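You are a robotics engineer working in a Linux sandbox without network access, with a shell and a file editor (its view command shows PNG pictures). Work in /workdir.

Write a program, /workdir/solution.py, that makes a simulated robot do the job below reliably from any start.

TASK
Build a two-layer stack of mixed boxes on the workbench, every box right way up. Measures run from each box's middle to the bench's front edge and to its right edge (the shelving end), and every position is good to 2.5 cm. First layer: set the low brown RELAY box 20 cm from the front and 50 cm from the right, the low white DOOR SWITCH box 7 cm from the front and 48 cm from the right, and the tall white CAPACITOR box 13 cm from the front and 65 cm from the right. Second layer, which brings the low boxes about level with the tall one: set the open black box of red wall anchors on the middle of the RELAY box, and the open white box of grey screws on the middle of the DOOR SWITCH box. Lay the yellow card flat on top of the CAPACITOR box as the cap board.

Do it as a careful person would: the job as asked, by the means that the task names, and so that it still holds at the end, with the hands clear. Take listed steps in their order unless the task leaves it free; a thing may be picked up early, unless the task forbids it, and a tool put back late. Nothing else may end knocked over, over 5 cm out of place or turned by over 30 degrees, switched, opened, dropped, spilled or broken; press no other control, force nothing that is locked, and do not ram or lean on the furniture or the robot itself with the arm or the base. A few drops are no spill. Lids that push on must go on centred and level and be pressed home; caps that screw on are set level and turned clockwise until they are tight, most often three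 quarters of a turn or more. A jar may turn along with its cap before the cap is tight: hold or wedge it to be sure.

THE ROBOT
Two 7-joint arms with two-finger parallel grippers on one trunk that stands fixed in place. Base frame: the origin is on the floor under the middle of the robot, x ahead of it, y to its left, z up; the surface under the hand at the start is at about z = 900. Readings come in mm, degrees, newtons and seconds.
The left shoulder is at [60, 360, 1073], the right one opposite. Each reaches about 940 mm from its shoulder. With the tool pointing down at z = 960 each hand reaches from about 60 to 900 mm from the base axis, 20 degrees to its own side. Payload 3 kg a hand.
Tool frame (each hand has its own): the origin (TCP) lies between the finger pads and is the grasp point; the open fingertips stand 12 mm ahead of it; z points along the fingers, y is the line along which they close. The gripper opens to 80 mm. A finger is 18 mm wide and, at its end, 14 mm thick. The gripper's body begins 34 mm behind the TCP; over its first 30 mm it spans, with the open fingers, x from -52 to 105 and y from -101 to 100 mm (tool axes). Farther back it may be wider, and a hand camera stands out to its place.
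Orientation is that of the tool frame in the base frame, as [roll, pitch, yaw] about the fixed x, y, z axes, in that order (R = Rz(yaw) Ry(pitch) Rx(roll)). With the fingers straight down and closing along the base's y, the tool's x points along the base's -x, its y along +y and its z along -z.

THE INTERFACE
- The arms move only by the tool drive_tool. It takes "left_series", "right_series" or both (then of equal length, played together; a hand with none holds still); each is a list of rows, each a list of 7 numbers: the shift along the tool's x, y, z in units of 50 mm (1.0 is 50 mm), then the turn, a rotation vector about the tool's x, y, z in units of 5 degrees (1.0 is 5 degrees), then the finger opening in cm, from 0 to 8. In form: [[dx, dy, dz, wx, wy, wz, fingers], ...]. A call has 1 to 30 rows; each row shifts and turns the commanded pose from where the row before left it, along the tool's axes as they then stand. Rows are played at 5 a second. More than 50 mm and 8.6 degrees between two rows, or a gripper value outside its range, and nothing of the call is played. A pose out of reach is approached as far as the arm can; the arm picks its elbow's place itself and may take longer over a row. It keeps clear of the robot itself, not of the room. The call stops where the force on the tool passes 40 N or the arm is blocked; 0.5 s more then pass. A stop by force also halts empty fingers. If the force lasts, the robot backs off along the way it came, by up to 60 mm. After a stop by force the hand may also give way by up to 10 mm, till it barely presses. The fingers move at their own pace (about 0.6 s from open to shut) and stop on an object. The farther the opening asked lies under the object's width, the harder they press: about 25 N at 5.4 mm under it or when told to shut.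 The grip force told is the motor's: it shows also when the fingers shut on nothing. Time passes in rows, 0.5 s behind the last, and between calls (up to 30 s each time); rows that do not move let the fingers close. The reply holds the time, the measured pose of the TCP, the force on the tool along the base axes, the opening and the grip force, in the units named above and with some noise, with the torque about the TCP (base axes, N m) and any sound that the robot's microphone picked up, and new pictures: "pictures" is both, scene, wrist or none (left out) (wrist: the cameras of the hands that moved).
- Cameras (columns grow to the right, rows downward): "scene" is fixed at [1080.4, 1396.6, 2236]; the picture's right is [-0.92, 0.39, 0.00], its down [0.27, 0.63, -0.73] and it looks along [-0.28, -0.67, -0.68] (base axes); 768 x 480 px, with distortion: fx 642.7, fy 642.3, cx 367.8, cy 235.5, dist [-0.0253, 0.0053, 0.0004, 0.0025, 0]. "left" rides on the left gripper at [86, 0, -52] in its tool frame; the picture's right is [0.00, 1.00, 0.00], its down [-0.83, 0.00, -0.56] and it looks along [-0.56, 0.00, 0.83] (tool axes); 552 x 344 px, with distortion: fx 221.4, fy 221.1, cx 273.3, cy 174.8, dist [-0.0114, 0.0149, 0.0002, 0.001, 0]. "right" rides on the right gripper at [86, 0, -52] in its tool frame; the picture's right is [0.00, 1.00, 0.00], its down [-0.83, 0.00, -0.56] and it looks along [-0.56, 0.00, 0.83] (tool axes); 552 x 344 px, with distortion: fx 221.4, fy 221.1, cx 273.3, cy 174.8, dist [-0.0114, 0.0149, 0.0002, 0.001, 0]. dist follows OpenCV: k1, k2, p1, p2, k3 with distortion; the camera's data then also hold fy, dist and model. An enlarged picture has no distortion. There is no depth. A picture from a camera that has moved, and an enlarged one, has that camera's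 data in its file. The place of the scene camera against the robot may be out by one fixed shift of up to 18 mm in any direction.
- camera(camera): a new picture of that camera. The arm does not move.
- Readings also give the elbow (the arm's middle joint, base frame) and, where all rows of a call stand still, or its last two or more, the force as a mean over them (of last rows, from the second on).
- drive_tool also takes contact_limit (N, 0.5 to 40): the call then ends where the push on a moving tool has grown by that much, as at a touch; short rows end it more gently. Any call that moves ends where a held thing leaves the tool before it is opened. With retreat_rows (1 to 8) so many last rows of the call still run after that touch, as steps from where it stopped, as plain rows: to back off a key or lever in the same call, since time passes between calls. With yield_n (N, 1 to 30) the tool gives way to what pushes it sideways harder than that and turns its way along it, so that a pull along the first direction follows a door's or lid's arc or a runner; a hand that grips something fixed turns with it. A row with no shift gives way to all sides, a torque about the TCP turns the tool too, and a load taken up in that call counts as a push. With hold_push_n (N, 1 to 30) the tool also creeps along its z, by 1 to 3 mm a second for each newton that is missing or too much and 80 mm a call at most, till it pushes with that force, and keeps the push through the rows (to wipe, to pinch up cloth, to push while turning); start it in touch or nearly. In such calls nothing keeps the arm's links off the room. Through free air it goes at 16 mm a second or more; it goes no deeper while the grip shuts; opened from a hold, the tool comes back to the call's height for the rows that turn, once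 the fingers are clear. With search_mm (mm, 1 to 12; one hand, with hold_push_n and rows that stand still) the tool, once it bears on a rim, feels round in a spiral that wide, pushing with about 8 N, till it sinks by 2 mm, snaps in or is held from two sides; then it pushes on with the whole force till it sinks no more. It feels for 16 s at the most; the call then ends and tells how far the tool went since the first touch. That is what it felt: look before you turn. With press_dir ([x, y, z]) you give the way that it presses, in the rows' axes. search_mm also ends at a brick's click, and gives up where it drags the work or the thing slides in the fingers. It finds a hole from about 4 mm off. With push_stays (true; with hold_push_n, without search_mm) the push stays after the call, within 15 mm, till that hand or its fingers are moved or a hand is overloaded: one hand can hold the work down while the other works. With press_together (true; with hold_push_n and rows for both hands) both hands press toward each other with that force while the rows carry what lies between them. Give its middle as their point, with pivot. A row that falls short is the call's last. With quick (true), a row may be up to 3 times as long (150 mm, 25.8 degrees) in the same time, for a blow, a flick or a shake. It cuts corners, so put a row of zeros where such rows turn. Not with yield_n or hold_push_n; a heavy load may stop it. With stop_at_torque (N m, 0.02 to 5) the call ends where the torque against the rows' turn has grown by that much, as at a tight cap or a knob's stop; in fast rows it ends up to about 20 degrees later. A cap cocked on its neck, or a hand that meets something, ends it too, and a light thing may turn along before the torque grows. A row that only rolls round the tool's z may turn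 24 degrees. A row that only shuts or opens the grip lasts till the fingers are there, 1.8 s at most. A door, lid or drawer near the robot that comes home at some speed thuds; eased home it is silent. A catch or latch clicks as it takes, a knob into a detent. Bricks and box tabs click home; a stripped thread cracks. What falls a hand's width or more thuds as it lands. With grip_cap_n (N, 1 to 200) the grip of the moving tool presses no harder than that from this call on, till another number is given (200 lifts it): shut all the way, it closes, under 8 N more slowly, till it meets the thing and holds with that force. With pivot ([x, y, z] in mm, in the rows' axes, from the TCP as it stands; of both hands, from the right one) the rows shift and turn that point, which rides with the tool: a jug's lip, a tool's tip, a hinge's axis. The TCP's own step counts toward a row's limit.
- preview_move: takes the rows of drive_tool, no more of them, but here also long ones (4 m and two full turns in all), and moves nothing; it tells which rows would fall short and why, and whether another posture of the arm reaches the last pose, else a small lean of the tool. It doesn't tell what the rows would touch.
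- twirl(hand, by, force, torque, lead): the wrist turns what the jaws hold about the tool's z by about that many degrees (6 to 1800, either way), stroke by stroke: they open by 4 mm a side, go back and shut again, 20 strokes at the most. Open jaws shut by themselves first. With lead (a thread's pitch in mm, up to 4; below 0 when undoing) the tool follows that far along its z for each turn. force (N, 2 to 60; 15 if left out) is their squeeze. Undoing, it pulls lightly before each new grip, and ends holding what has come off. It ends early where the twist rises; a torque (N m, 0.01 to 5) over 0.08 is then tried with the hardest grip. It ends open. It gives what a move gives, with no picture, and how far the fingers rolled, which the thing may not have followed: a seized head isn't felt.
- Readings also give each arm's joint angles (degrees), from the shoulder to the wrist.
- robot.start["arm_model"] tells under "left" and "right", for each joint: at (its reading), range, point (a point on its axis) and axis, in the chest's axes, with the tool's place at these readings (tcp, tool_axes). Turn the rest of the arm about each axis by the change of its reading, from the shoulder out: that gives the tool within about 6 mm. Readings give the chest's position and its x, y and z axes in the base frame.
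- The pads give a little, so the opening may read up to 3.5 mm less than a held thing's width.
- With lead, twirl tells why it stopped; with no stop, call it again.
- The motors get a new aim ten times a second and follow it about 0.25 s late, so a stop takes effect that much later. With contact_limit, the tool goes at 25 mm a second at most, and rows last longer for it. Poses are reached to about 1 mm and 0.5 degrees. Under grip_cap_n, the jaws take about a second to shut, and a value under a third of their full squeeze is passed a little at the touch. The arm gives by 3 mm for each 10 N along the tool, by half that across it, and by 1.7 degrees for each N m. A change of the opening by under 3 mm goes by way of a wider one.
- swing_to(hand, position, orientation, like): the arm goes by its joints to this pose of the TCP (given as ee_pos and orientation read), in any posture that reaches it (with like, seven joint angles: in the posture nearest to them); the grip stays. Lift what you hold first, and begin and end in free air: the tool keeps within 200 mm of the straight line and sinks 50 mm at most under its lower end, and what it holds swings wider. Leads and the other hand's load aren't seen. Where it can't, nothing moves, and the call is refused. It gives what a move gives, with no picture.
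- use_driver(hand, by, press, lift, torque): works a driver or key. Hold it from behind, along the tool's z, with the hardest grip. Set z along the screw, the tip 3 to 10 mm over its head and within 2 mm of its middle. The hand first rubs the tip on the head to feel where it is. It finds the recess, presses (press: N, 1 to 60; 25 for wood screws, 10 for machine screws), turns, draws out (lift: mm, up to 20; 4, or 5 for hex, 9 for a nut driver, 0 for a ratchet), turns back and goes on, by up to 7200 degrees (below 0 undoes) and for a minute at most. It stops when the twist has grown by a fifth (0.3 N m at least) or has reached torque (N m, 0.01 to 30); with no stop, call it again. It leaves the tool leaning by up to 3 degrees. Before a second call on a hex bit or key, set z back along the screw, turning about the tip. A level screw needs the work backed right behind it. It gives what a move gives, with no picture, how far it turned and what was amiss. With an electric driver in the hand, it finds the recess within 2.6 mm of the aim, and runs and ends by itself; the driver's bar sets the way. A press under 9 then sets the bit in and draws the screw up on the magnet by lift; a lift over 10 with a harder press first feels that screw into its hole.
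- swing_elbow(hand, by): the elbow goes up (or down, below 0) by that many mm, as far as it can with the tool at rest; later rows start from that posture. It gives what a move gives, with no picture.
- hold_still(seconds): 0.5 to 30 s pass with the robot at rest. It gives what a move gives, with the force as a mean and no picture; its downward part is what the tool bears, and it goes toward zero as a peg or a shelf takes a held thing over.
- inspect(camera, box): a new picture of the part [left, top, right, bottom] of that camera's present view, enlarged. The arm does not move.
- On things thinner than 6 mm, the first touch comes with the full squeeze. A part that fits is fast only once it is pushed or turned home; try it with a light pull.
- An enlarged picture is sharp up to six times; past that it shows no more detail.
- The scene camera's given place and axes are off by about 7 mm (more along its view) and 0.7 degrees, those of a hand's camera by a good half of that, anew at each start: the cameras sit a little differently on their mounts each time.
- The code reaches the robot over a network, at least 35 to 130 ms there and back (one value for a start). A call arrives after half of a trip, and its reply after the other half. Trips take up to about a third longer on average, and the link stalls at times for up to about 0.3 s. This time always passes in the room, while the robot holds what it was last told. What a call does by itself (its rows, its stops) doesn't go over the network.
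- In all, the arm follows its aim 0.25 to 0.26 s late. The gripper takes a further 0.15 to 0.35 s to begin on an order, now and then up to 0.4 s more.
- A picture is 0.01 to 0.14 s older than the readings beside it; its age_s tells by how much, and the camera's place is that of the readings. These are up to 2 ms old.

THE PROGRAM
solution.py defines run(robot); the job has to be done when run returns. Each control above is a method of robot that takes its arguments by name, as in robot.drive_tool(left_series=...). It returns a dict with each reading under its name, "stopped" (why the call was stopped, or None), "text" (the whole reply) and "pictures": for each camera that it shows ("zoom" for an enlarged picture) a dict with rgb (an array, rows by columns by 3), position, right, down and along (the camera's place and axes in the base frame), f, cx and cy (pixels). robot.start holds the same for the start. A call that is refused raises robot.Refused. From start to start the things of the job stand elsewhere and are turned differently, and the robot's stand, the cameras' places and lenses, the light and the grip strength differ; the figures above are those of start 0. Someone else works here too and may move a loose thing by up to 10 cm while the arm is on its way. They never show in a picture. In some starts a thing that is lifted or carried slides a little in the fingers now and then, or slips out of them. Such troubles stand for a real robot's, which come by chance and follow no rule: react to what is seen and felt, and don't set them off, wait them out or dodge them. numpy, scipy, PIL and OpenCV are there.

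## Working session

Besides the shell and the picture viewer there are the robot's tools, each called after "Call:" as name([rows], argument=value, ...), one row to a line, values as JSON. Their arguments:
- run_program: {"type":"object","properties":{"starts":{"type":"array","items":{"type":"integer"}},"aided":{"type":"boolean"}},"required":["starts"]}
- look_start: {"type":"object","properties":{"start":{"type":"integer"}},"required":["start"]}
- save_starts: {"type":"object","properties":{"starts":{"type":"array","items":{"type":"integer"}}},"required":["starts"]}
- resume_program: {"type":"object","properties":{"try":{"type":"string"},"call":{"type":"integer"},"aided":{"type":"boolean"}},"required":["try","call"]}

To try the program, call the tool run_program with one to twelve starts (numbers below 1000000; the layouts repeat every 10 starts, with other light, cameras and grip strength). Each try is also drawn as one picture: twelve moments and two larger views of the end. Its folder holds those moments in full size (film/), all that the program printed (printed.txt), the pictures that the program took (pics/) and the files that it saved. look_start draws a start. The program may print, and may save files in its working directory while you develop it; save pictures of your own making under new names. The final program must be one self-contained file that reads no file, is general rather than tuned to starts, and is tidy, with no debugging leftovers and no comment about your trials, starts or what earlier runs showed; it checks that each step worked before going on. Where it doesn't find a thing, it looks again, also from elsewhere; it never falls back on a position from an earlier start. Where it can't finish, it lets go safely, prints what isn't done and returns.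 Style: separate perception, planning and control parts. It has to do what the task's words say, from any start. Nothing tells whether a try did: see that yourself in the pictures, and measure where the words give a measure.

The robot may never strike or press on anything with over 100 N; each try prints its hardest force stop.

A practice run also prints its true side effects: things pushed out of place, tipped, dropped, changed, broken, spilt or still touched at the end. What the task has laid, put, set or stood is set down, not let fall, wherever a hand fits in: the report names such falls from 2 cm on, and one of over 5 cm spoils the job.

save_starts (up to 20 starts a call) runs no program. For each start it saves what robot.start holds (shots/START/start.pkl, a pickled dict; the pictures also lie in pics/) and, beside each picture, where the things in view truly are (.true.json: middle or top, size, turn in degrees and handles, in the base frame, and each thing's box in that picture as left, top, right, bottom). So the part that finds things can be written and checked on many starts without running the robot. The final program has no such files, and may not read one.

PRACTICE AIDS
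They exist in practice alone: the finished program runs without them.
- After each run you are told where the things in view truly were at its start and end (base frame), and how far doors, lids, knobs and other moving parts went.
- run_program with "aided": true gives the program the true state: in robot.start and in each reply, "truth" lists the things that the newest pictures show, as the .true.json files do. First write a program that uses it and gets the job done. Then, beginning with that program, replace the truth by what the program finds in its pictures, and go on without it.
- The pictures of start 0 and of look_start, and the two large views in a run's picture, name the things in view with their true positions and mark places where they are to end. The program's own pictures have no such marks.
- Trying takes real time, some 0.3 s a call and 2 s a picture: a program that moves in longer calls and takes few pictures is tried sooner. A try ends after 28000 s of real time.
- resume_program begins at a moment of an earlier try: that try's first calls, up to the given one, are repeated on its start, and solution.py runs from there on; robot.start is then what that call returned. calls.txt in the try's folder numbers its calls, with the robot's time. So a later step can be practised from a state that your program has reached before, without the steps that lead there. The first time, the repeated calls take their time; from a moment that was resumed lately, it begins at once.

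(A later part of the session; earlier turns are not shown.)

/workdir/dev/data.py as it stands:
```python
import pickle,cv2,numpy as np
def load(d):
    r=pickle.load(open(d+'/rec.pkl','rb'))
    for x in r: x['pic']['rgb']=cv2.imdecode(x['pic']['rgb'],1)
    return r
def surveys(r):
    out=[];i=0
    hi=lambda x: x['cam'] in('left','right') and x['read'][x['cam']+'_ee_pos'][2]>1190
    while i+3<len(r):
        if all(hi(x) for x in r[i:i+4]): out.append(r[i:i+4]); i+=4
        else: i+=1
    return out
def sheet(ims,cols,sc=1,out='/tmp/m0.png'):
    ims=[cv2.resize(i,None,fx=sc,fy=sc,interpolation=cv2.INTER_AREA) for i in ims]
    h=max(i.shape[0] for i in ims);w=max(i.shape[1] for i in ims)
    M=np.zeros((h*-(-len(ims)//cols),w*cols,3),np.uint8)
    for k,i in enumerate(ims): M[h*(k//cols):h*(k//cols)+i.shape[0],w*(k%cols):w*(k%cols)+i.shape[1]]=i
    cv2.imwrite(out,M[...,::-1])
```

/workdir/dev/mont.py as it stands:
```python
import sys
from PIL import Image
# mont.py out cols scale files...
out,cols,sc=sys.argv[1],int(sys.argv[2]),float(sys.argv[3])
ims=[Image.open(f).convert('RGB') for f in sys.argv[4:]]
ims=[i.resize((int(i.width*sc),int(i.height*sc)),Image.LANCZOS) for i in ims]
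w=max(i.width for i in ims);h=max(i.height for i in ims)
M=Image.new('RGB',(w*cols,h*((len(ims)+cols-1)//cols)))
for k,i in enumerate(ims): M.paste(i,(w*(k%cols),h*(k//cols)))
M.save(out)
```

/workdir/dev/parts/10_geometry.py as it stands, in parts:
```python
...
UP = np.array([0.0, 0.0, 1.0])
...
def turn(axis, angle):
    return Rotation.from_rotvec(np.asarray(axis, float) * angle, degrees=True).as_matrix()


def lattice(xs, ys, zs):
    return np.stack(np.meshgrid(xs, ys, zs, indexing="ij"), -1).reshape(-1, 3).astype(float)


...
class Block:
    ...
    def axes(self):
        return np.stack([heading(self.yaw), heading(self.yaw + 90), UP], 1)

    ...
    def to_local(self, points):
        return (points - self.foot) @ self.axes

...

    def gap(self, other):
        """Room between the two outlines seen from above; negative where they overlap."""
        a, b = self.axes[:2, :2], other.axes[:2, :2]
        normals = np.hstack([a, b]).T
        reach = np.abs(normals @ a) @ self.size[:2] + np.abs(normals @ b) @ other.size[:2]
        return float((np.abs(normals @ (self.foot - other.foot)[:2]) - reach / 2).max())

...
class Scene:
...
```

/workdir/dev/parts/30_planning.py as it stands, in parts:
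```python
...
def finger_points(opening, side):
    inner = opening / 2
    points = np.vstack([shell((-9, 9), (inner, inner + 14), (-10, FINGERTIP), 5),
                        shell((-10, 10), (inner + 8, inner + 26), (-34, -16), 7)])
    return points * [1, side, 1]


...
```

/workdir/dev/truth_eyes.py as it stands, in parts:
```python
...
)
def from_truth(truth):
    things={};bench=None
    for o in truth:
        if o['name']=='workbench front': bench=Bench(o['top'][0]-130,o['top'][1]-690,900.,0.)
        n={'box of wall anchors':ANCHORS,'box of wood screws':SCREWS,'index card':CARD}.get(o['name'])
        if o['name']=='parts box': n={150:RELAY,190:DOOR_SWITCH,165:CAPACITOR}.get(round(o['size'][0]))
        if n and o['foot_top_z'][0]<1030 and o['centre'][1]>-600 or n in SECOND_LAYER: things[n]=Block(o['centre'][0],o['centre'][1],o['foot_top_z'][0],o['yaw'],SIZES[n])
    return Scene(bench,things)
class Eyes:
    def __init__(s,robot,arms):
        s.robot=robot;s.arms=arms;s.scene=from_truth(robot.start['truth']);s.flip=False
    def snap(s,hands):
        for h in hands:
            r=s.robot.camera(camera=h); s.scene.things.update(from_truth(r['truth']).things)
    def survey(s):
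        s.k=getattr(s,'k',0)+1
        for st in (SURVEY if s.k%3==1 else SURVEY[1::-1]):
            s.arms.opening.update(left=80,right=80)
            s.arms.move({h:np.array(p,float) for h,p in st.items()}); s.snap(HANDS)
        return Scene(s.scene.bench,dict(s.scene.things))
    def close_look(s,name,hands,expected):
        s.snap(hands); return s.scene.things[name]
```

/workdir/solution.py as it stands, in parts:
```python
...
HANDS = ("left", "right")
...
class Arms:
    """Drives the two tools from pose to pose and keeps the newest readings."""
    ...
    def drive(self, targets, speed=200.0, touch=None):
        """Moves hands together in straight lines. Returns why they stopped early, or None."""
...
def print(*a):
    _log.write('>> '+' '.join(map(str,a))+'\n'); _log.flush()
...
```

View /workdir/runs/006_start20/film.png

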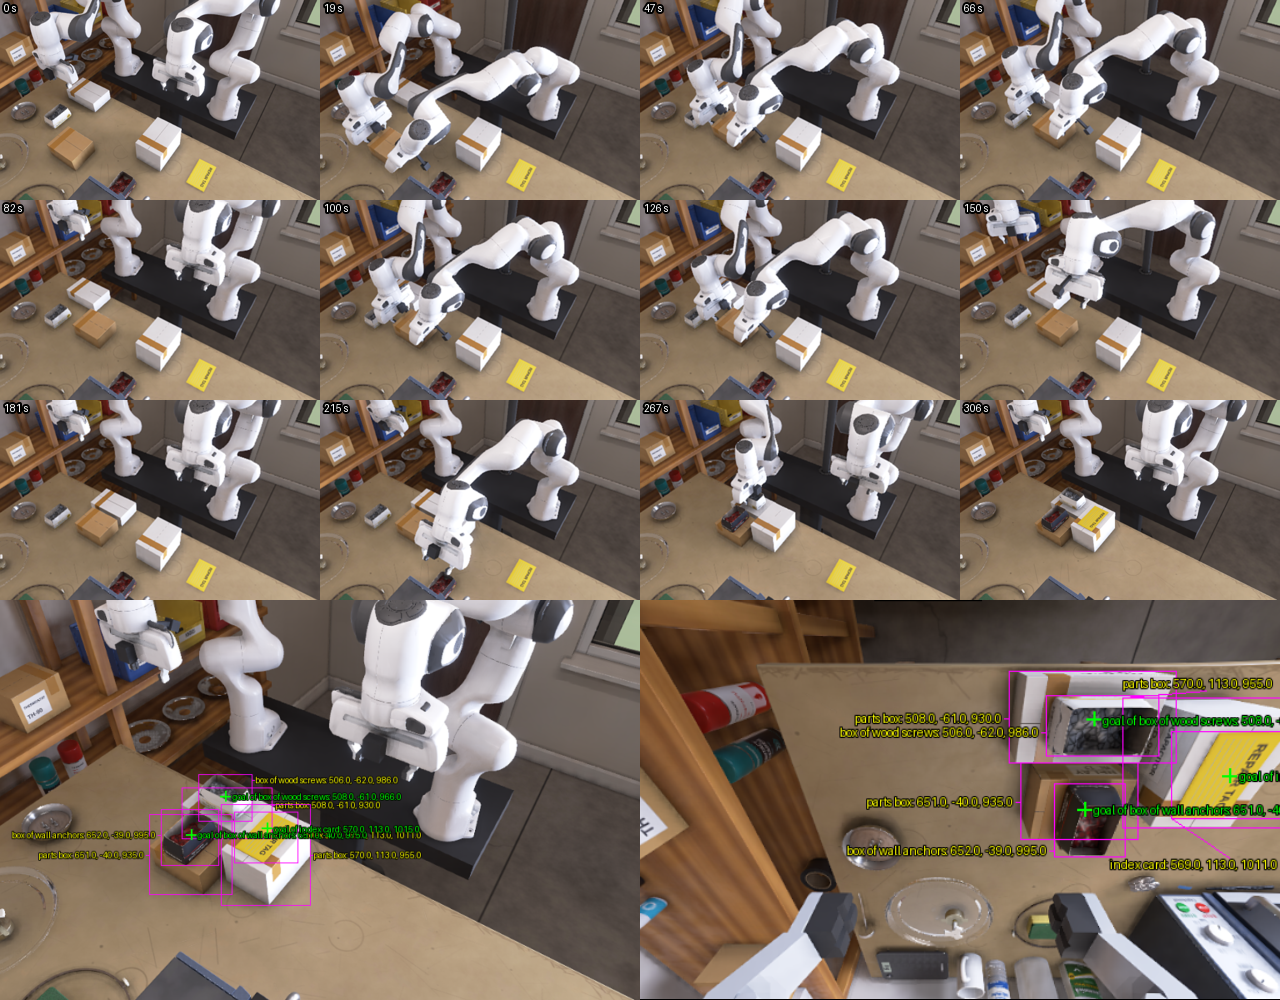

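```bash
cd /workdir/dev && cat parts/00* parts/10* parts/30* parts/40* > ../solution.py && cat >> ../solution.py <<'E'
def run(robot):
    r=robot.hold_still(seconds=0.5)
    class R: 
        start=r
        def __getattr__(s,n): return getattr(robot,n)
    a=Arms(R())
    a.opening.update(left=70,right=70)
    st={h:p.copy() for h,p in a.aim.items()}
    T={'left':np.array([510.5,-109,1100,-90,-12,0.]),'right':np.array([510,-352,1100,90,20,0.])}
    def show():
        q=a.reading
        print(q['clock'],q['stopped'],[ (q[h+'_ee_pos'],q[h+'_orientation'],q[h+'_joint angles'],q[h+'_elbow']) for h in HANDS])
    show()
    a.drive(T); show(); print(a.reading['text'])
    robot.camera(camera='scene')
    a.drive(T); show()
E
```

```text
(no output)
```

Call:
resume_program(try="006_start20", call=117)

```text
start 20: the program ran to its end; ended at 143 s after 4 calls; force stops 0; side effects: none; picture: runs/007_start20/film.png
truly, at the start (base frame, mm): parts box middle [800.0, -50.0, 935.0], turned -90.0 degrees; workbench front top [570.0, 150.0, 900.0], turned -90.0 degrees; parts box middle [510.0, -230.0, 930.0], turned -90.0 degrees; parts box middle [586.0, 256.0, 955.0], turned 0.0 degrees; box of wall anchors middle [820.0, 234.0, 926.0], turned 0.0 degrees; box of wood screws middle [703.0, -254.0, 926.0], turned 0.0 degrees; index card middle [587.0, 463.0, 901.0], turned 1.0 degrees; case screw middle [765.0, -405.0, 921.0], turned -90.0 degrees; case screw middle [765.0, -421.0, 921.0], turned -90.0 degrees; case screw middle [785.0, -413.0, 921.0], turned -90.0 degrees; steel parts dish middle [775.0, -420.0, 915.0], turned -90.0 degrees; case screw middle [785.0, -429.0, 921.0], turned -90.0 degrees; white drive coupler middle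 [1020.0, -252.0, 951.0], turned -90.0 degrees; spare turntable motor middle [1023.0, -250.0, 928.0], turned -90.0 degrees; third roller wheel middle [951.0, 51.0, 909.0], turned to -0.1 degrees (shut 0.0, open 360.0); glass turntable tray middle [1020.0, -290.0, 911.0], turned -75.0 degrees
truly, at the end (base frame, mm): parts box middle [651.0, -40.0, 935.0], turned -90.0 degrees; workbench front top [570.0, 150.0, 900.0], turned -90.0 degrees; parts box middle [510.0, -230.0, 930.0], turned -90.0 degrees; parts box middle [586.0, 256.0, 955.0], turned 0.0 degrees; box of wall anchors middle [820.0, 234.0, 926.0], turned 0.0 degrees; box of wood screws middle [703.0, -254.0, 926.0], turned 0.0 degrees; index card middle [587.0, 463.0, 901.0], turned 1.0 degrees; steel parts dish middle [775.0, -420.0, 915.0], turned -90.0 degrees; case screw middle [785.0, -413.0, 921.0], turned -90.0 degrees; parts box middle [570.0, -700.0, 1078.0], turned -177.0 degrees; lid middle [520.0, -700.0, 853.0], turned 180.0 degrees
truly, parts that move: third roller wheel turns from 0 (shut) to 360 (open) degrees: -0.1 at the start, -0.1 to -0.1 on the way, -0.1 at the end; time dial turns from 0 (shut) to 300 (open) degrees: 0 at the start, 0 to 0 on the way, 0 at the end; start button slides from 0 (shut) to 2 (open) mm: -0 at the start, -0 to -0 on the way, -0 at the end; stop button slides from 0 (shut) to 2 (open) mm: -0 at the start, -0 to -0 on the way, -0 at the end
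136.2 None [([499.0, 330.1, 1272.2], [-179.9, -1.9, 179.8], [8.3, -19.0, -3.6, 108.8, -0.9, 92.1, 4.7], [36.2, 368.4, 1400.2]), ([500.8, -248.6, 1272.1], [-179.9, -1.8, -179.8], [35.3, -17.5, -17.4, 106.6, -4.7, 91.9, 18.4], [61.9, -394.8, 1396.3])]
140.8 stopped in row 12 (right hand): the arm was blocked; the commanded pose is now the measured one [([509.6, -0.9, 1141.2], [-176.0, 7.4, 112.3], [26.7, 0.1, 9.9, 109.2, 7.9, 66.6, -34.2], [126.2, 307.6, 1388.2]), ([507.0, -328.3, 1137.8], [173.7, 13.5, -111.6], [39.5, -24.4, -36.2, 130.0, 0.7, 69.6, -63.6], [35.3, -443.7, 1387.1])]
clock: 140.8
left_ee_pos: [509.6, -0.9, 1141.2]
left_orientation: [-176.0, 7.4, 112.3]
left_force: [-0.3, 0.2, -0.2]
left_ft_torque: [-0.03, -0.04, -0.02]
left_width: 70.1
left_grasp_force: 0.0
left_joint angles: [26.7, 0.1, 9.9, 109.2, 7.9, 66.6, -34.2]
left_elbow: [126.2, 307.6, 1388.2]
right_ee_pos: [507.0, -328.3, 1137.8]
right_orientation: [173.7, 13.5, -111.6]
right_force: [-0.3, 0.0, -0.1]
right_ft_torque: [0.0, 0.0, 0.02]
right_width: 70.2
right_grasp_force: 0.1
right_joint angles: [39.5, -24.4, -36.2, 130.0, 0.7, 69.6, -63.6]
right_elbow: [35.3, -443.7, 1387.1]
left joints allow a turn about the tool's z of: [170.0, -150.0]
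right joints allow a turn about the tool's z of: [190.0, -190.0]
the right forearm leant on something, up to 126 N
chest position: [0.0, -0.1, 1072.8]
chest axes: [[1.0, 0.0, 0.0], [0.0, 1.0, 0.0001], [0.0, -0.0001, 1.0]]
hardest press of base, trunk or arm so far: 122 N
stops so far: 1
stopped in row 12 (right hand): the arm was blocked; the commanded pose is now the measured one
143.0 stopped in row 4 (right hand): the arm was blocked (forearm on something outside); the commanded pose is now the measured one [([510.2, -55.8, 1120.2], [-177.7, 9.8, 100.4], [28.6, 6.1, 12.5, 105.5, 7.5, 62.5, -42.0], [151.6, 291.3, 1381.4]), ([507.4, -341.5, 1117.7], [176.1, 17.0, -100.7], [37.7, -23.7, -37.5, 132.4, 3.5, 66.8, -78.7], [37.5, -437.8, 1390.4])]
```

```bash
cd /workdir && ls runs/007_start20/pics runs/007_start20/film; python dev/mont.py /tmp/m0.png 2 1 runs/007_start20/pics/*scene.png shots/1/pics/000_scene.png shots/3/pics/000_scene.png shots/6/pics/000_scene.png shots/7/pics/000_scene.png shots/5/pics/000_scene.png
```

```text
runs/007_start20/film:
00_0s.png
01_13s.png
02_29s.png
03_42s.png
04_53s.png
05_66s.png
06_82s.png
07_94s.png
08_105s.png
09_119s.png
10_135s.png
11_143s.png

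runs/007_start20/pics:
139_right.json
139_right.png
142_scene.json
142_scene.png
```

View /tmp/m0.png

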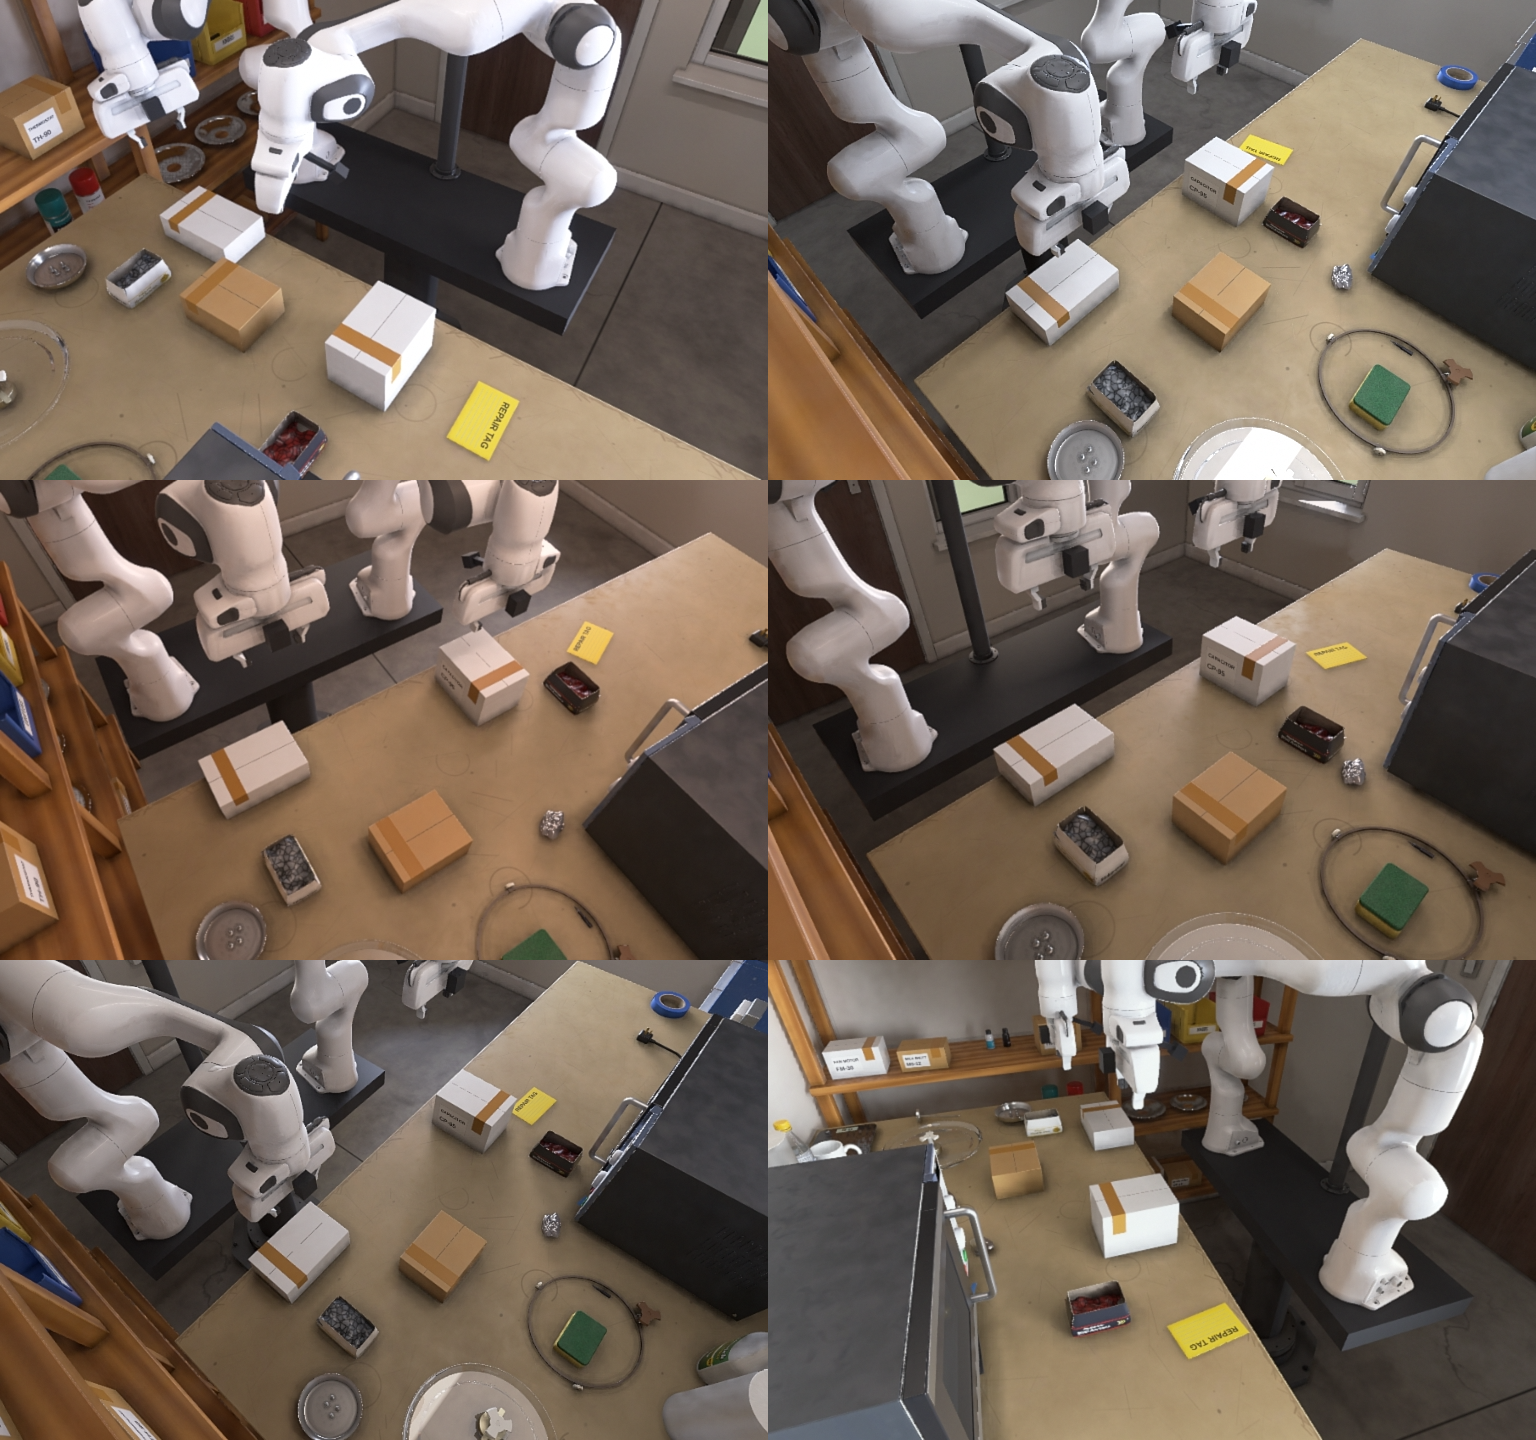

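```bash
cd /workdir/dev && cat > fk.py <<'E'
import pickle,numpy as np
from scipy.spatial.transform import Rotation as Ro
M=pickle.load(open('/workdir/shots/0/start.pkl','rb'))['arm_model']
def fk(hand,q):
    m=M[hand];R=np.eye(3);t=np.zeros(3);P=[];A=[]
    for p,a,q0,qq in zip(m['point'],m['axis'],m['at'],q):
        p=R@p+t;a=R@a;P.append(p+[0,0,1073]);A.append(a)
        r=Ro.from_rotvec(a*(qq-q0),degrees=True).as_matrix()
        R=r@R;t=r@(t-p)+p
    return np.array(P),np.array(A),R@m['tcp']+t+[0,0,1073]
def swivel(hand,q):
    P,A,T=fk(hand,q);u=P[4]-P[1];u/=np.linalg.norm(u);s=np.cross([0,0,1],u);s/=np.linalg.norm(s);e=P[3]-P[1];e-=u*(e@u)
    return np.degrees(np.arcsin(e@s/np.linalg.norm(e)))
E
python - <<'E'
import sys;sys.path.insert(0,'/workdir/dev')
from fk import *
import glob
for d in sorted(glob.glob('/workdir/runs/00[56]_start*')):
    r=pickle.load(open(d+'/rec.pkl','rb'))
    out=[];seen=set()
    for x in r:
        q=tuple(x['read']['right_joint angles'])
        if q in seen: continue
        seen.add(q);P,A,T=fk('right',q);out.append((P[3,1],swivel('right',q),x['n'],swivel('left',x['read']['left_joint angles'])))
    o=np.array(out)
    print(d[-11:],'min elbow y',o[:,0].min().round(),'at',o[o[:,0].argmin(),2],'swivel R',o[:,1].min().round(),o[:,1].max().round(),'L',o[:,3].min().round(),o[:,3].max().round())
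    if d.endswith(('start20','start23')): print(o[:,1].round().astype(int).tolist())
E
grep -l "blocked" /workdir/runs/*/log.txt
```

```text
/005_start0 min elbow y -382.0 at 52.0 swivel R -4.0 3.0 L -3.0 8.0
/005_start1 min elbow y -384.0 at 184.0 swivel R -5.0 6.0 L -3.0 10.0
/005_start2 min elbow y -377.0 at 77.0 swivel R -6.0 2.0 L -30.0 22.0
/005_start3 min elbow y -400.0 at 52.0 swivel R -7.0 7.0 L -7.0 6.0
/005_start4 min elbow y -378.0 at 31.0 swivel R -8.0 2.0 L -10.0 13.0
/005_start5 min elbow y -383.0 at 52.0 swivel R -4.0 5.0 L -4.0 13.0
/005_start6 min elbow y -421.0 at 191.0 swivel R -14.0 7.0 L -11.0 9.0
/005_start7 min elbow y -415.0 at 185.0 swivel R -12.0 7.0 L -8.0 7.0
/005_start8 min elbow y -387.0 at 192.0 swivel R -13.0 9.0 L -21.0 30.0
/005_start9 min elbow y -381.0 at 31.0 swivel R -11.0 4.0 L -10.0 18.0
006_start20 min elbow y -454.0 at 176.0 swivel R -21.0 14.0 L -13.0 15.0
[1, -3, 0, -5, -5, -2, 1, -1, 0, 0, -2, 2, 2, -2, 1, -3, 1, 1, 3, -5, 3, 4, 7, -8, -6, 5, -7, -9, -4, 11, -11, 6, 7, 13, -12, -21, -21, -12, 14, -12, 13, 14, 14, 1, 8, -9, -16, 10, -11]
006_start21 min elbow y -395.0 at 34.0 swivel R -6.0 6.0 L -4.0 11.0
006_start22 min elbow y -403.0 at 59.0 swivel R -7.0 5.0 L -15.0 20.0
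006_start23 min elbow y -407.0 at 36.0 swivel R -9.0 9.0 L -6.0 12.0
[1, -3, -1, -4, -5, -2, 1, -9, -5, 9, -8, 2, 2, -6, 5, -6, -7, 3, -3, 6, 6, 6, 0, -1, -1, -4, 0, -1, -2]
006_start24 min elbow y -399.0 at 52.0 swivel R -10.0 11.0 L -15.0 13.0
006_start25 min elbow y -405.0 at 59.0 swivel R -8.0 7.0 L -6.0 16.0
006_start26 min elbow y -398.0 at 36.0 swivel R -7.0 6.0 L -10.0 12.0
006_start27 min elbow y -387.0 at 36.0 swivel R -7.0 4.0 L -12.0 11.0
006_start28 min elbow y -383.0 at 36.0 swivel R -6.0 4.0 L -15.0 19.0
006_start29 min elbow y -394.0 at 102.0 swivel R -7.0 9.0 L -2.0 14.0
/workdir/runs/006_start20/log.txt
```

```bash
cd /workdir/dev && cat parts/00* parts/10* parts/30* parts/40* fk.py > ../solution.py && sed -i "s#^M=pickle.*#M=None#" ../solution.py && cat >> ../solution.py <<'E'
def run(robot):
    global M
    M=robot.start.get('arm_model') or pickle.load(open('/workdir/shots/0/start.pkl','rb'))['arm_model']
    r=robot.hold_still(seconds=0.5)
    class R: 
        start=r
        def __getattr__(s,n): return getattr(robot,n)
    a=Arms(R())
    def show(t):
        q=a.reading;h='right'
        print(t,q['clock'],q['stopped'],q[h+'_ee_pos'],q[h+'_orientation'],q[h+'_joint angles'],q[h+'_elbow'],round(swivel(h,q[h+'_joint angles'])),q['text'].split('\n')[-1][:150])
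    show('0')
    for by in (40,40):
        try:
            a.reading=robot.swing_elbow(hand='right',by=by); show('up')
        except robot.Refused as e: print(e)
    for like in ([0,-18,20,106,0,90,15],[-20,-20,35,106,10,90,10]):
        a.reading=robot.swing_to(hand='right',position=[500,-250,1270],orientation=[180,-2,180],like=like); show('to')
        a.aim['right']=np.array([500,-250,1270,0,0,2.])
        for p in ([510,-352,1100,90,20,0.],[510,-352,1020,90,20,0.],[670,-200,1260,90,-20,0.],[540,-330,1240,45,0,0],[430.0, -330, 1230, 0, 0, 12],[700,-360,1030,0,0,0],[510,-240,1030,90,0,0],[500,-250,1270,0,0,2.]):
            a.drive({'right':np.array(p,float)}); show('  ')
E
```

```text
(no output)
```

Call:
resume_program(try="006_start20", call=117)

```text
start 20: the program ran to its end; ended at 181 s after 21 calls; force stops 0; side effects: none; picture: runs/008_start20/film.png
truly, at the start (base frame, mm): parts box middle [800.0, -50.0, 935.0], turned -90.0 degrees; workbench front top [570.0, 150.0, 900.0], turned -90.0 degrees; parts box middle [510.0, -230.0, 930.0], turned -90.0 degrees; parts box middle [586.0, 256.0, 955.0], turned 0.0 degrees; box of wall anchors middle [820.0, 234.0, 926.0], turned 0.0 degrees; box of wood screws middle [703.0, -254.0, 926.0], turned 0.0 degrees; index card middle [587.0, 463.0, 901.0], turned 1.0 degrees; case screw middle [765.0, -405.0, 921.0], turned -90.0 degrees; case screw middle [765.0, -421.0, 921.0], turned -90.0 degrees; case screw middle [785.0, -413.0, 921.0], turned -90.0 degrees; steel parts dish middle [775.0, -420.0, 915.0], turned -90.0 degrees; case screw middle [785.0, -429.0, 921.0], turned -90.0 degrees; white drive coupler middle [1020.0, -252.0, 951.0], turned -90.0 degrees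; spare turntable motor middle [1023.0, -250.0, 928.0], turned -90.0 degrees; third roller wheel middle [951.0, 51.0, 909.0], turned to -0.1 degrees (shut 0.0, open 360.0); glass turntable tray middle [1020.0, -290.0, 911.0], turned -75.0 degrees
truly, at the end (base frame, mm): parts box middle [651.0, -40.0, 935.0], turned -90.0 degrees; workbench front top [570.0, 150.0, 900.0], turned -90.0 degrees; parts box middle [510.0, -230.0, 930.0], turned -90.0 degrees; parts box middle [586.0, 256.0, 955.0], turned 0.0 degrees; box of wall anchors middle [820.0, 234.0, 926.0], turned 0.0 degrees; box of wood screws middle [703.0, -254.0, 926.0], turned 0.0 degrees; index card middle [587.0, 463.0, 901.0], turned 1.0 degrees
truly, parts that move: third roller wheel turns from 0 (shut) to 360 (open) degrees: -0.1 at the start, -0.1 to -0.1 on the way, -0.1 at the end
[0.0001, 1.0, 0.0], [0.0002, 0.0, 1.0]]
   153.8 None [700.4, -359.8, 1031.3] [-179.9, -0.2, -179.9] [-1.5, 18.0, 1.7, 100.3, -0.7, 61.9, 0.4] [234.4, -361.9, 1349.5] -1 chest axes: [[1.0, 0.0, 0.0004], [0.0, 1.0, -0.0001], [-0.0004, 0.0001, 1.0]]
   156.7 None [510.7, -239.5, 1029.3] [-180.0, 0.2, -90.0] [4.6, -11.2, 10.1, 137.6, 2.7, 53.5, -77.1] [76.7, -341.3, 1401.0] 2 chest axes: [[1.0, 0.0, -0.0001], [0.0, 1.0, 0.0002], [0.0001, -0.0002, 1.0]]
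   159.7 None [499.7, -249.8, 1270.6] [-179.8, -1.9, 179.7] [-6.2, -17.7, 16.5, 106.9, 5.1, 91.9, 9.9] [39.9, -334.2, 1398.6] 7 chest axes: [[1.0, 0.0, 0.0], [0.0, 1.0, 0.0], [0.0, 0.0, 1.0]]
to 160.8 None [499.9, -249.9, 1270.1] [-179.8, -2.0, 180.0] [-20.2, -19.3, 27.6, 106.8, 8.9, 92.5, 6.1] [38.5, -311.9, 1393.8] 13 chest axes: [[1.0, 0.0, 0.0], [0.0, 1.0, 0.0], [0.0, 0.0, 1.0]]
   164.2 None [510.4, -352.1, 1100.8] [-179.9, 20.1, -89.8] [-7.9, -16.8, 1.3, 133.1, 22.1, 67.8, -106.0] [48.5, -354.1, 1399.9] 0 chest axes: [[1.0, 0.0, 0.0001], [0.0, 1.0, -0.0001], [-0.0001, 0.0001, 1.0]]
   165.3 None [510.8, -351.3, 1021.6] [-180.0, 20.1, -90.0] [-6.7, -11.6, 1.3, 139.9, 24.6, 56.3, -110.1] [77.1, -360.7, 1402.0] 0 chest axes: [[1.0, 0.0, 0.0001], [0.0, 1.0, -0.0001], [-0.0001, 0.0001, 1.0]]
   167.8 None [668.9, -201.7, 1260.1] [179.9, -19.9, -90.1] [9.0, 22.2, 17.4, 61.5, -25.2, 105.1, -69.1] [243.1, -305.5, 1334.0] -8 chest axes: [[1.0, 0.0001, -0.0001], [-0.0001, 1.0, -0.0002], [0.0001, 0.0002, 1.0]]
   170.2 None [540.0, -329.5, 1239.6] [179.8, 0.3, -135.0] [-8.6, -14.4, 10.4, 109.4, 2.9, 84.7, -43.8] [62.7, -345.7, 1399.2] 4 chest axes: [[1.0, 0.0, -0.0002], [0.0, 1.0, -0.0001], [0.0002, 0.0001, 1.0]]
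   172.3 None [429.6, -330.4, 1229.5] [-179.8, -11.8, 179.6] [-13.7, -26.6, 13.8, 119.4, 5.7, 98.3, -1.3] [-3.4, -326.4, 1389.4] 9 chest axes: [[1.0, 0.0, -0.0001], [0.0, 1.0, 0.0001], [0.0001, -0.0001, 1.0]]
   174.7 None [700.9, -360.3, 1031.5] [179.9, -0.2, -179.9] [-12.8, 18.6, 14.3, 100.1, -5.0, 62.0, 3.0] [237.4, -381.8, 1348.1] -5 chest axes: [[1.0, 0.0001, 0.0005], [-0.0001, 1.0, -0.0001], [-0.0005, 0.0001, 1.0]]
   177.7 None [509.0, -240.2, 1029.8] [180.0, 0.2, -89.9] [-10.8, -12.5, 25.0, 137.8, 6.8, 53.7, -80.4] [74.1, -326.8, 1396.0] 6 chest axes: [[1.0, 0.0, 0.0], [0.0, 1.0, -0.0001], [0.0, 0.0001, 1.0]]
   180.6 None [502.0, -250.2, 1270.4] [179.8, -2.1, 179.9] [-22.4, -19.2, 29.1, 106.3, 9.6, 92.7, 5.6] [40.8, -312.7, 1393.7] 14 chest axes: [[1.0, 0.0, 0.0], [0.0, 1.0, 0.0], [0.0, 0.0, 1.0]]
```

```bash
cd /workdir && cut -c1-150 runs/008_start20/printed.txt | head -12
```

```text
0 136.2 None [500.9, -248.5, 1272.2] [-179.9, -1.8, -179.8] [35.3, -17.5, -17.4, 106.6, -4.7, 91.9, 18.4] [56.7, -393.0, 1399.8] -8 chest axes: [[1.0,
up 137.1 None [500.9, -248.5, 1272.2] [-179.9, -1.8, -179.8] [35.3, -17.5, -17.4, 106.6, -4.7, 91.9, 18.4] [56.7, -393.0, 1399.8] -8 chest axes: [[1.0
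up 137.9 None [500.9, -248.5, 1272.2] [-179.9, -1.8, -179.8] [35.3, -17.5, -17.4, 106.6, -4.7, 91.9, 18.4] [56.7, -393.0, 1399.8] -8 chest axes: [[1.0
to 139.8 None [499.9, -250.7, 1269.8] [-180.0, -1.9, -179.7] [-6.3, -17.7, 16.5, 107.1, 5.3, 91.7, 9.1] [38.7, -336.0, 1396.9] 7 chest axes: [[1.0, 0.
   143.2 None [510.0, -352.1, 1100.0] [180.0, 20.1, -89.9] [3.7, -17.2, -9.3, 133.5, 18.8, 66.7, -103.3] [46.4, -376.2, 1400.0] -3 chest axes: [[1.0, 
   144.4 None [509.0, -352.4, 1020.7] [179.9, 20.1, -90.2] [4.6, -12.0, -9.8, 140.3, 22.0, 55.5, -108.1] [76.1, -373.6, 1397.0] -2 chest axes: [[1.0, 
   146.9 None [668.1, -200.5, 1259.7] [179.9, -19.8, -90.3] [16.7, 21.3, 6.3, 62.1, -21.0, 103.9, -70.7] [242.4, -297.3, 1337.0] -3 chest axes: [[1.0,
   149.2 None [539.4, -330.8, 1239.3] [179.9, 0.0, -135.2] [5.8, -14.2, -2.0, 109.5, -0.4, 84.8, -41.0] [61.3, -360.2, 1401.7] -1 chest axes: [[1.0, 0
   151.4 None [428.9, -329.4, 1230.3] [-179.7, -11.9, 179.8] [0.0, -25.6, 3.4, 119.3, 1.8, 98.2, 3.2] [-6.0, -353.6, 1394.6] 2 chest axes: [[1.0, -0.0
   153.8 None [700.4, -359.8, 1031.3] [-179.9, -0.2, -179.9] [-1.5, 18.0, 1.7, 100.3, -0.7, 61.9, 0.4] [234.4, -361.9, 1349.5] -1 chest axes: [[1.0, 0
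   156.7 None [510.7, -239.5, 1029.3] [-180.0, 0.2, -90.0] [4.6, -11.2, 10.1, 137.6, 2.7, 53.5, -77.1] [76.7, -341.3, 1401.0] 2 chest axes: [[1.0, 0.0
   159.7 None [499.7, -249.8, 1270.6] [-179.8, -1.9, 179.7] [-6.2, -17.7, 16.5, 106.9, 5.1, 91.9, 9.9] [39.9, -334.2, 1398.6] 7 chest axes: [[1.0, 0.0
```

```bash
cd /workdir/dev && python - <<'E'
from data import *
r=load('../runs/006_start25')
ims=[x['pic']['rgb'] for x in r if x['read'][x['cam']+'_ee_pos'][2]<1190]
print(len(ims))
sheet(ims[-24:],4,0.8)
E
```

```text
28
```

View /tmp/m0.png

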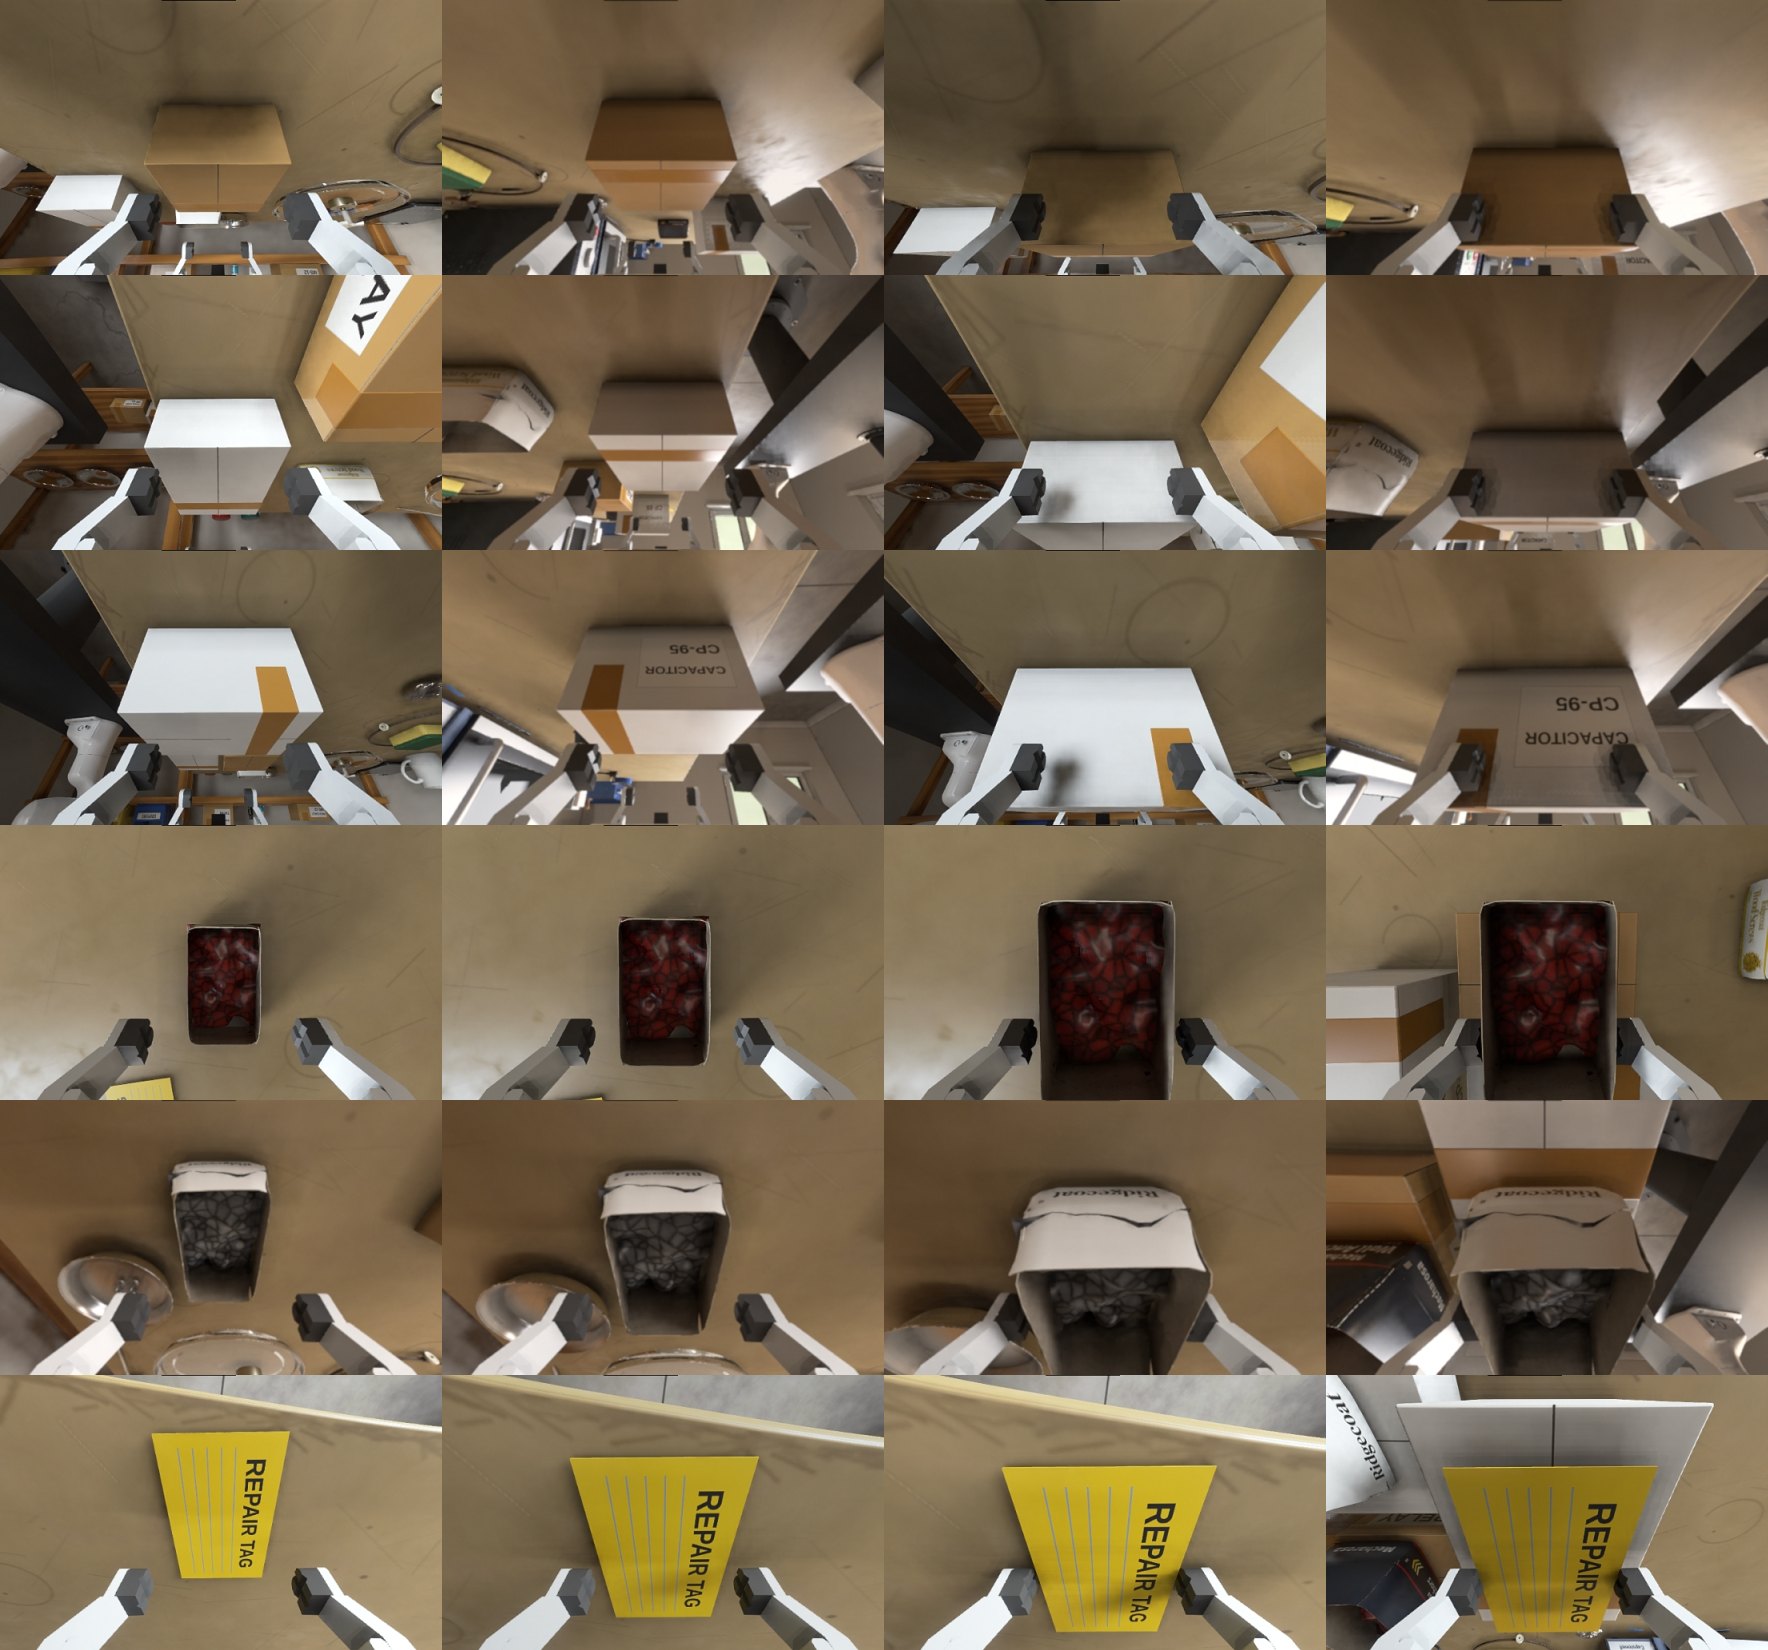

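```bash
cd /workdir/dev && cat > parts/20_perception.py <<'E'


# ======================================================================================
# Perception
# ======================================================================================

BENCH_HEIGHT = 900.0

# Places in front of the robot at which, taken together, a camera sees mostly bare bench.
BENCH_PATCH = lattice(range(540, 860, 15), range(-450, 650, 15), [BENCH_HEIGHT])


def sample(image, pixels):
    """Image values at pixel positions, of any shape."""
    flat = pixels.reshape(-1, 2).astype(np.float32)
    rows = np.resize(flat, (len(flat) // 1024 + 1, 1024, 2))
    values = cv2.remap(image, rows, None, cv2.INTER_LINEAR, borderMode=cv2.BORDER_REPLICATE)
    return values.reshape(rows.size // 2, -1)[:len(flat)].reshape(pixels.shape[:-1] + image.shape[2:])


class View:
    """A picture of a hand camera, as brightness, redness and yellowness on a log scale."""

    def __init__(self, hand, picture, mount, fingers):
        self.hand, self.picture, self.mount = hand, picture, mount
        self.nominal = np.array([picture[key] for key in ("right", "down", "along")], float).T
        self.correct()
        red, green, blue = np.moveaxis(np.log(cv2.GaussianBlur(
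            picture["rgb"].astype(np.float32), (0, 0), 0.7) + 6), -1, 0)
        self.colours = np.dstack([(red + green) / 2, red - green, green - blue])
        self.free = np.zeros(red.shape, np.float32)
        self.free[3:-3, 3:-3] = 1
        for points in fingers:
            hull = cv2.convexHull(self.project(points).round().astype(np.int32))
            cv2.fillConvexPoly(self.free, hull, 0)
            cv2.polylines(self.free, [hull], True, 0, 18)
        patch = self.project(BENCH_PATCH[self.sees(BENCH_PATCH)])
        if len(patch):
            self.colours -= np.median(sample(self.colours, patch), 0)

    def correct(self):
        """Applies the newest estimate of how the camera really sits on its mount."""
        self.position = self.picture["position"] + self.nominal @ self.mount[:3]
        self.axes = self.nominal @ turn(self.mount[3:], 1)

    def project(self, points):
        picture = self.picture
        local = (points - self.position) @ self.axes
        x, y = np.moveaxis(local[..., :2] / np.maximum(local[..., 2:], 1e-3), -1, 0).clip(-3, 3)
        k1, k2, p1, p2, k3 = picture["dist"]
        r = np.minimum(x * x + y * y, 3.0)
        bend = 1 + r * (k1 + r * (k2 + r * k3))
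        u = x * bend + 2 * p1 * x * y + p2 * (r + 2 * x * x)
        v = y * bend + 2 * p2 * x * y + p1 * (r + 2 * y * y)
        return np.stack([picture["f"] * u + picture["cx"], picture["fy"] * v + picture["cy"]], -1)

    def sees(self, points, blocks=()):
        """Which points are in the picture, and behind neither a finger nor one of the blocks."""
        seen = (sample(self.free, self.project(points)) > 0.99) & \
            ((points - self.position) @ self.axes[:, 2] > 20)
        for block in blocks:
            seen[seen] = ~block.hides(points[seen], self.position)
        return seen
E
python - <<'E'
p='/workdir/dev/parts/10_geometry.py';s=open(p).read()
s=s.replace('''    def gap(self, other):''','''    def hides(self, points, eye):
        """Which of the points lie behind the block, seen from the eye."""
        half = np.array(self.size) / 2
        start = self.to_local(eye) - half * UP
        rays = (points - eye) @ self.axes + 1e-9
        low, high = (-half - start) / rays, (half - start) / rays
        enter, leave = np.minimum(low, high).max(-1), np.maximum(low, high).min(-1)
        return (enter < leave) & (enter < 0.995) & (leave > 0)

    def gap(self, other):''')
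open(p,'w').write(s)
E
cat > ptest.py <<'E'
import glob,sys,time
exec(''.join(open(f).read() for f in sorted(glob.glob('/workdir/dev/parts/[0-4]*.py'))))
from data import load,sheet
_t=open('/workdir/dev/truth_eyes.py').read();exec(_t[_t.index('def from_truth'):_t.index('class Eyes')])
np.set_printoptions(precision=2,suppress=True,linewidth=170)
def mkview(x,mount):
    h=x['cam'];rd=x['read']
    ax=Rotation.from_euler('xyz',rd[h+'_orientation'],degrees=True).as_matrix()
    F=[finger_points(rd[h+'_width'],s)@ax.T+rd[h+'_ee_pos'] for s in (1,-1)]
    return View(h,x['pic'],mount,F)
def groups(r):
    "surveys and close looks, each with true scene"
    out=[];sc=Scene(None,{})
    for x in r:
        if x['cam'] not in HANDS: continue
        hi=x['read'][x['cam']+'_ee_pos'][2]>1225
        t=from_truth(x['truth'] or [])
        new=not out or out[-1]['hi']!=hi or (x['n']-out[-1]['x'][-1]['n']>(2 if hi else 1))
        sc=Scene(t.bench or sc.bench,{**sc.things,**t.things})
        if new: out.append(dict(hi=hi,x=[]))
        out[-1]['x'].append(x);out[-1]['sc']=sc
    for g in out: g['sc'].bench=sc.bench
    return out
E
python - <<'E'
exec(open('/workdir/dev/ptest.py').read())
r=load('/workdir/runs/006_start23');G=groups(r)
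print([(g['hi'],len(g['x'])) for g in G], G[0]['sc'].bench)
ims=[]
for x in [G[0]['x'][0],G[0]['x'][3],G[1]['x'][0],G[-3]['x'][0]]:
    v=mkview(x,np.zeros(6));im=x['pic']['rgb'].copy();im[v.free<.5]=im[v.free<.5]//2+np.uint8([0,100,0]);ims.append(im)
sheet(ims,2)
E
```

```text
[(True, 6), (False, 2), (False, 2), (True, 4), (False, 2), (False, 2), (True, 4), (False, 2), (False, 2), (True, 6), (False, 1), (False, 1), (False, 1), (False, 1), (True, 4), (False, 1), (False, 1), (False, 1), (False, 1), (True, 4), (False, 1), (False, 1), (False, 1), (False, 1), (True, 6)] Bench(x=440.0, y=-540.0, z=900.0, yaw=0.0)
```

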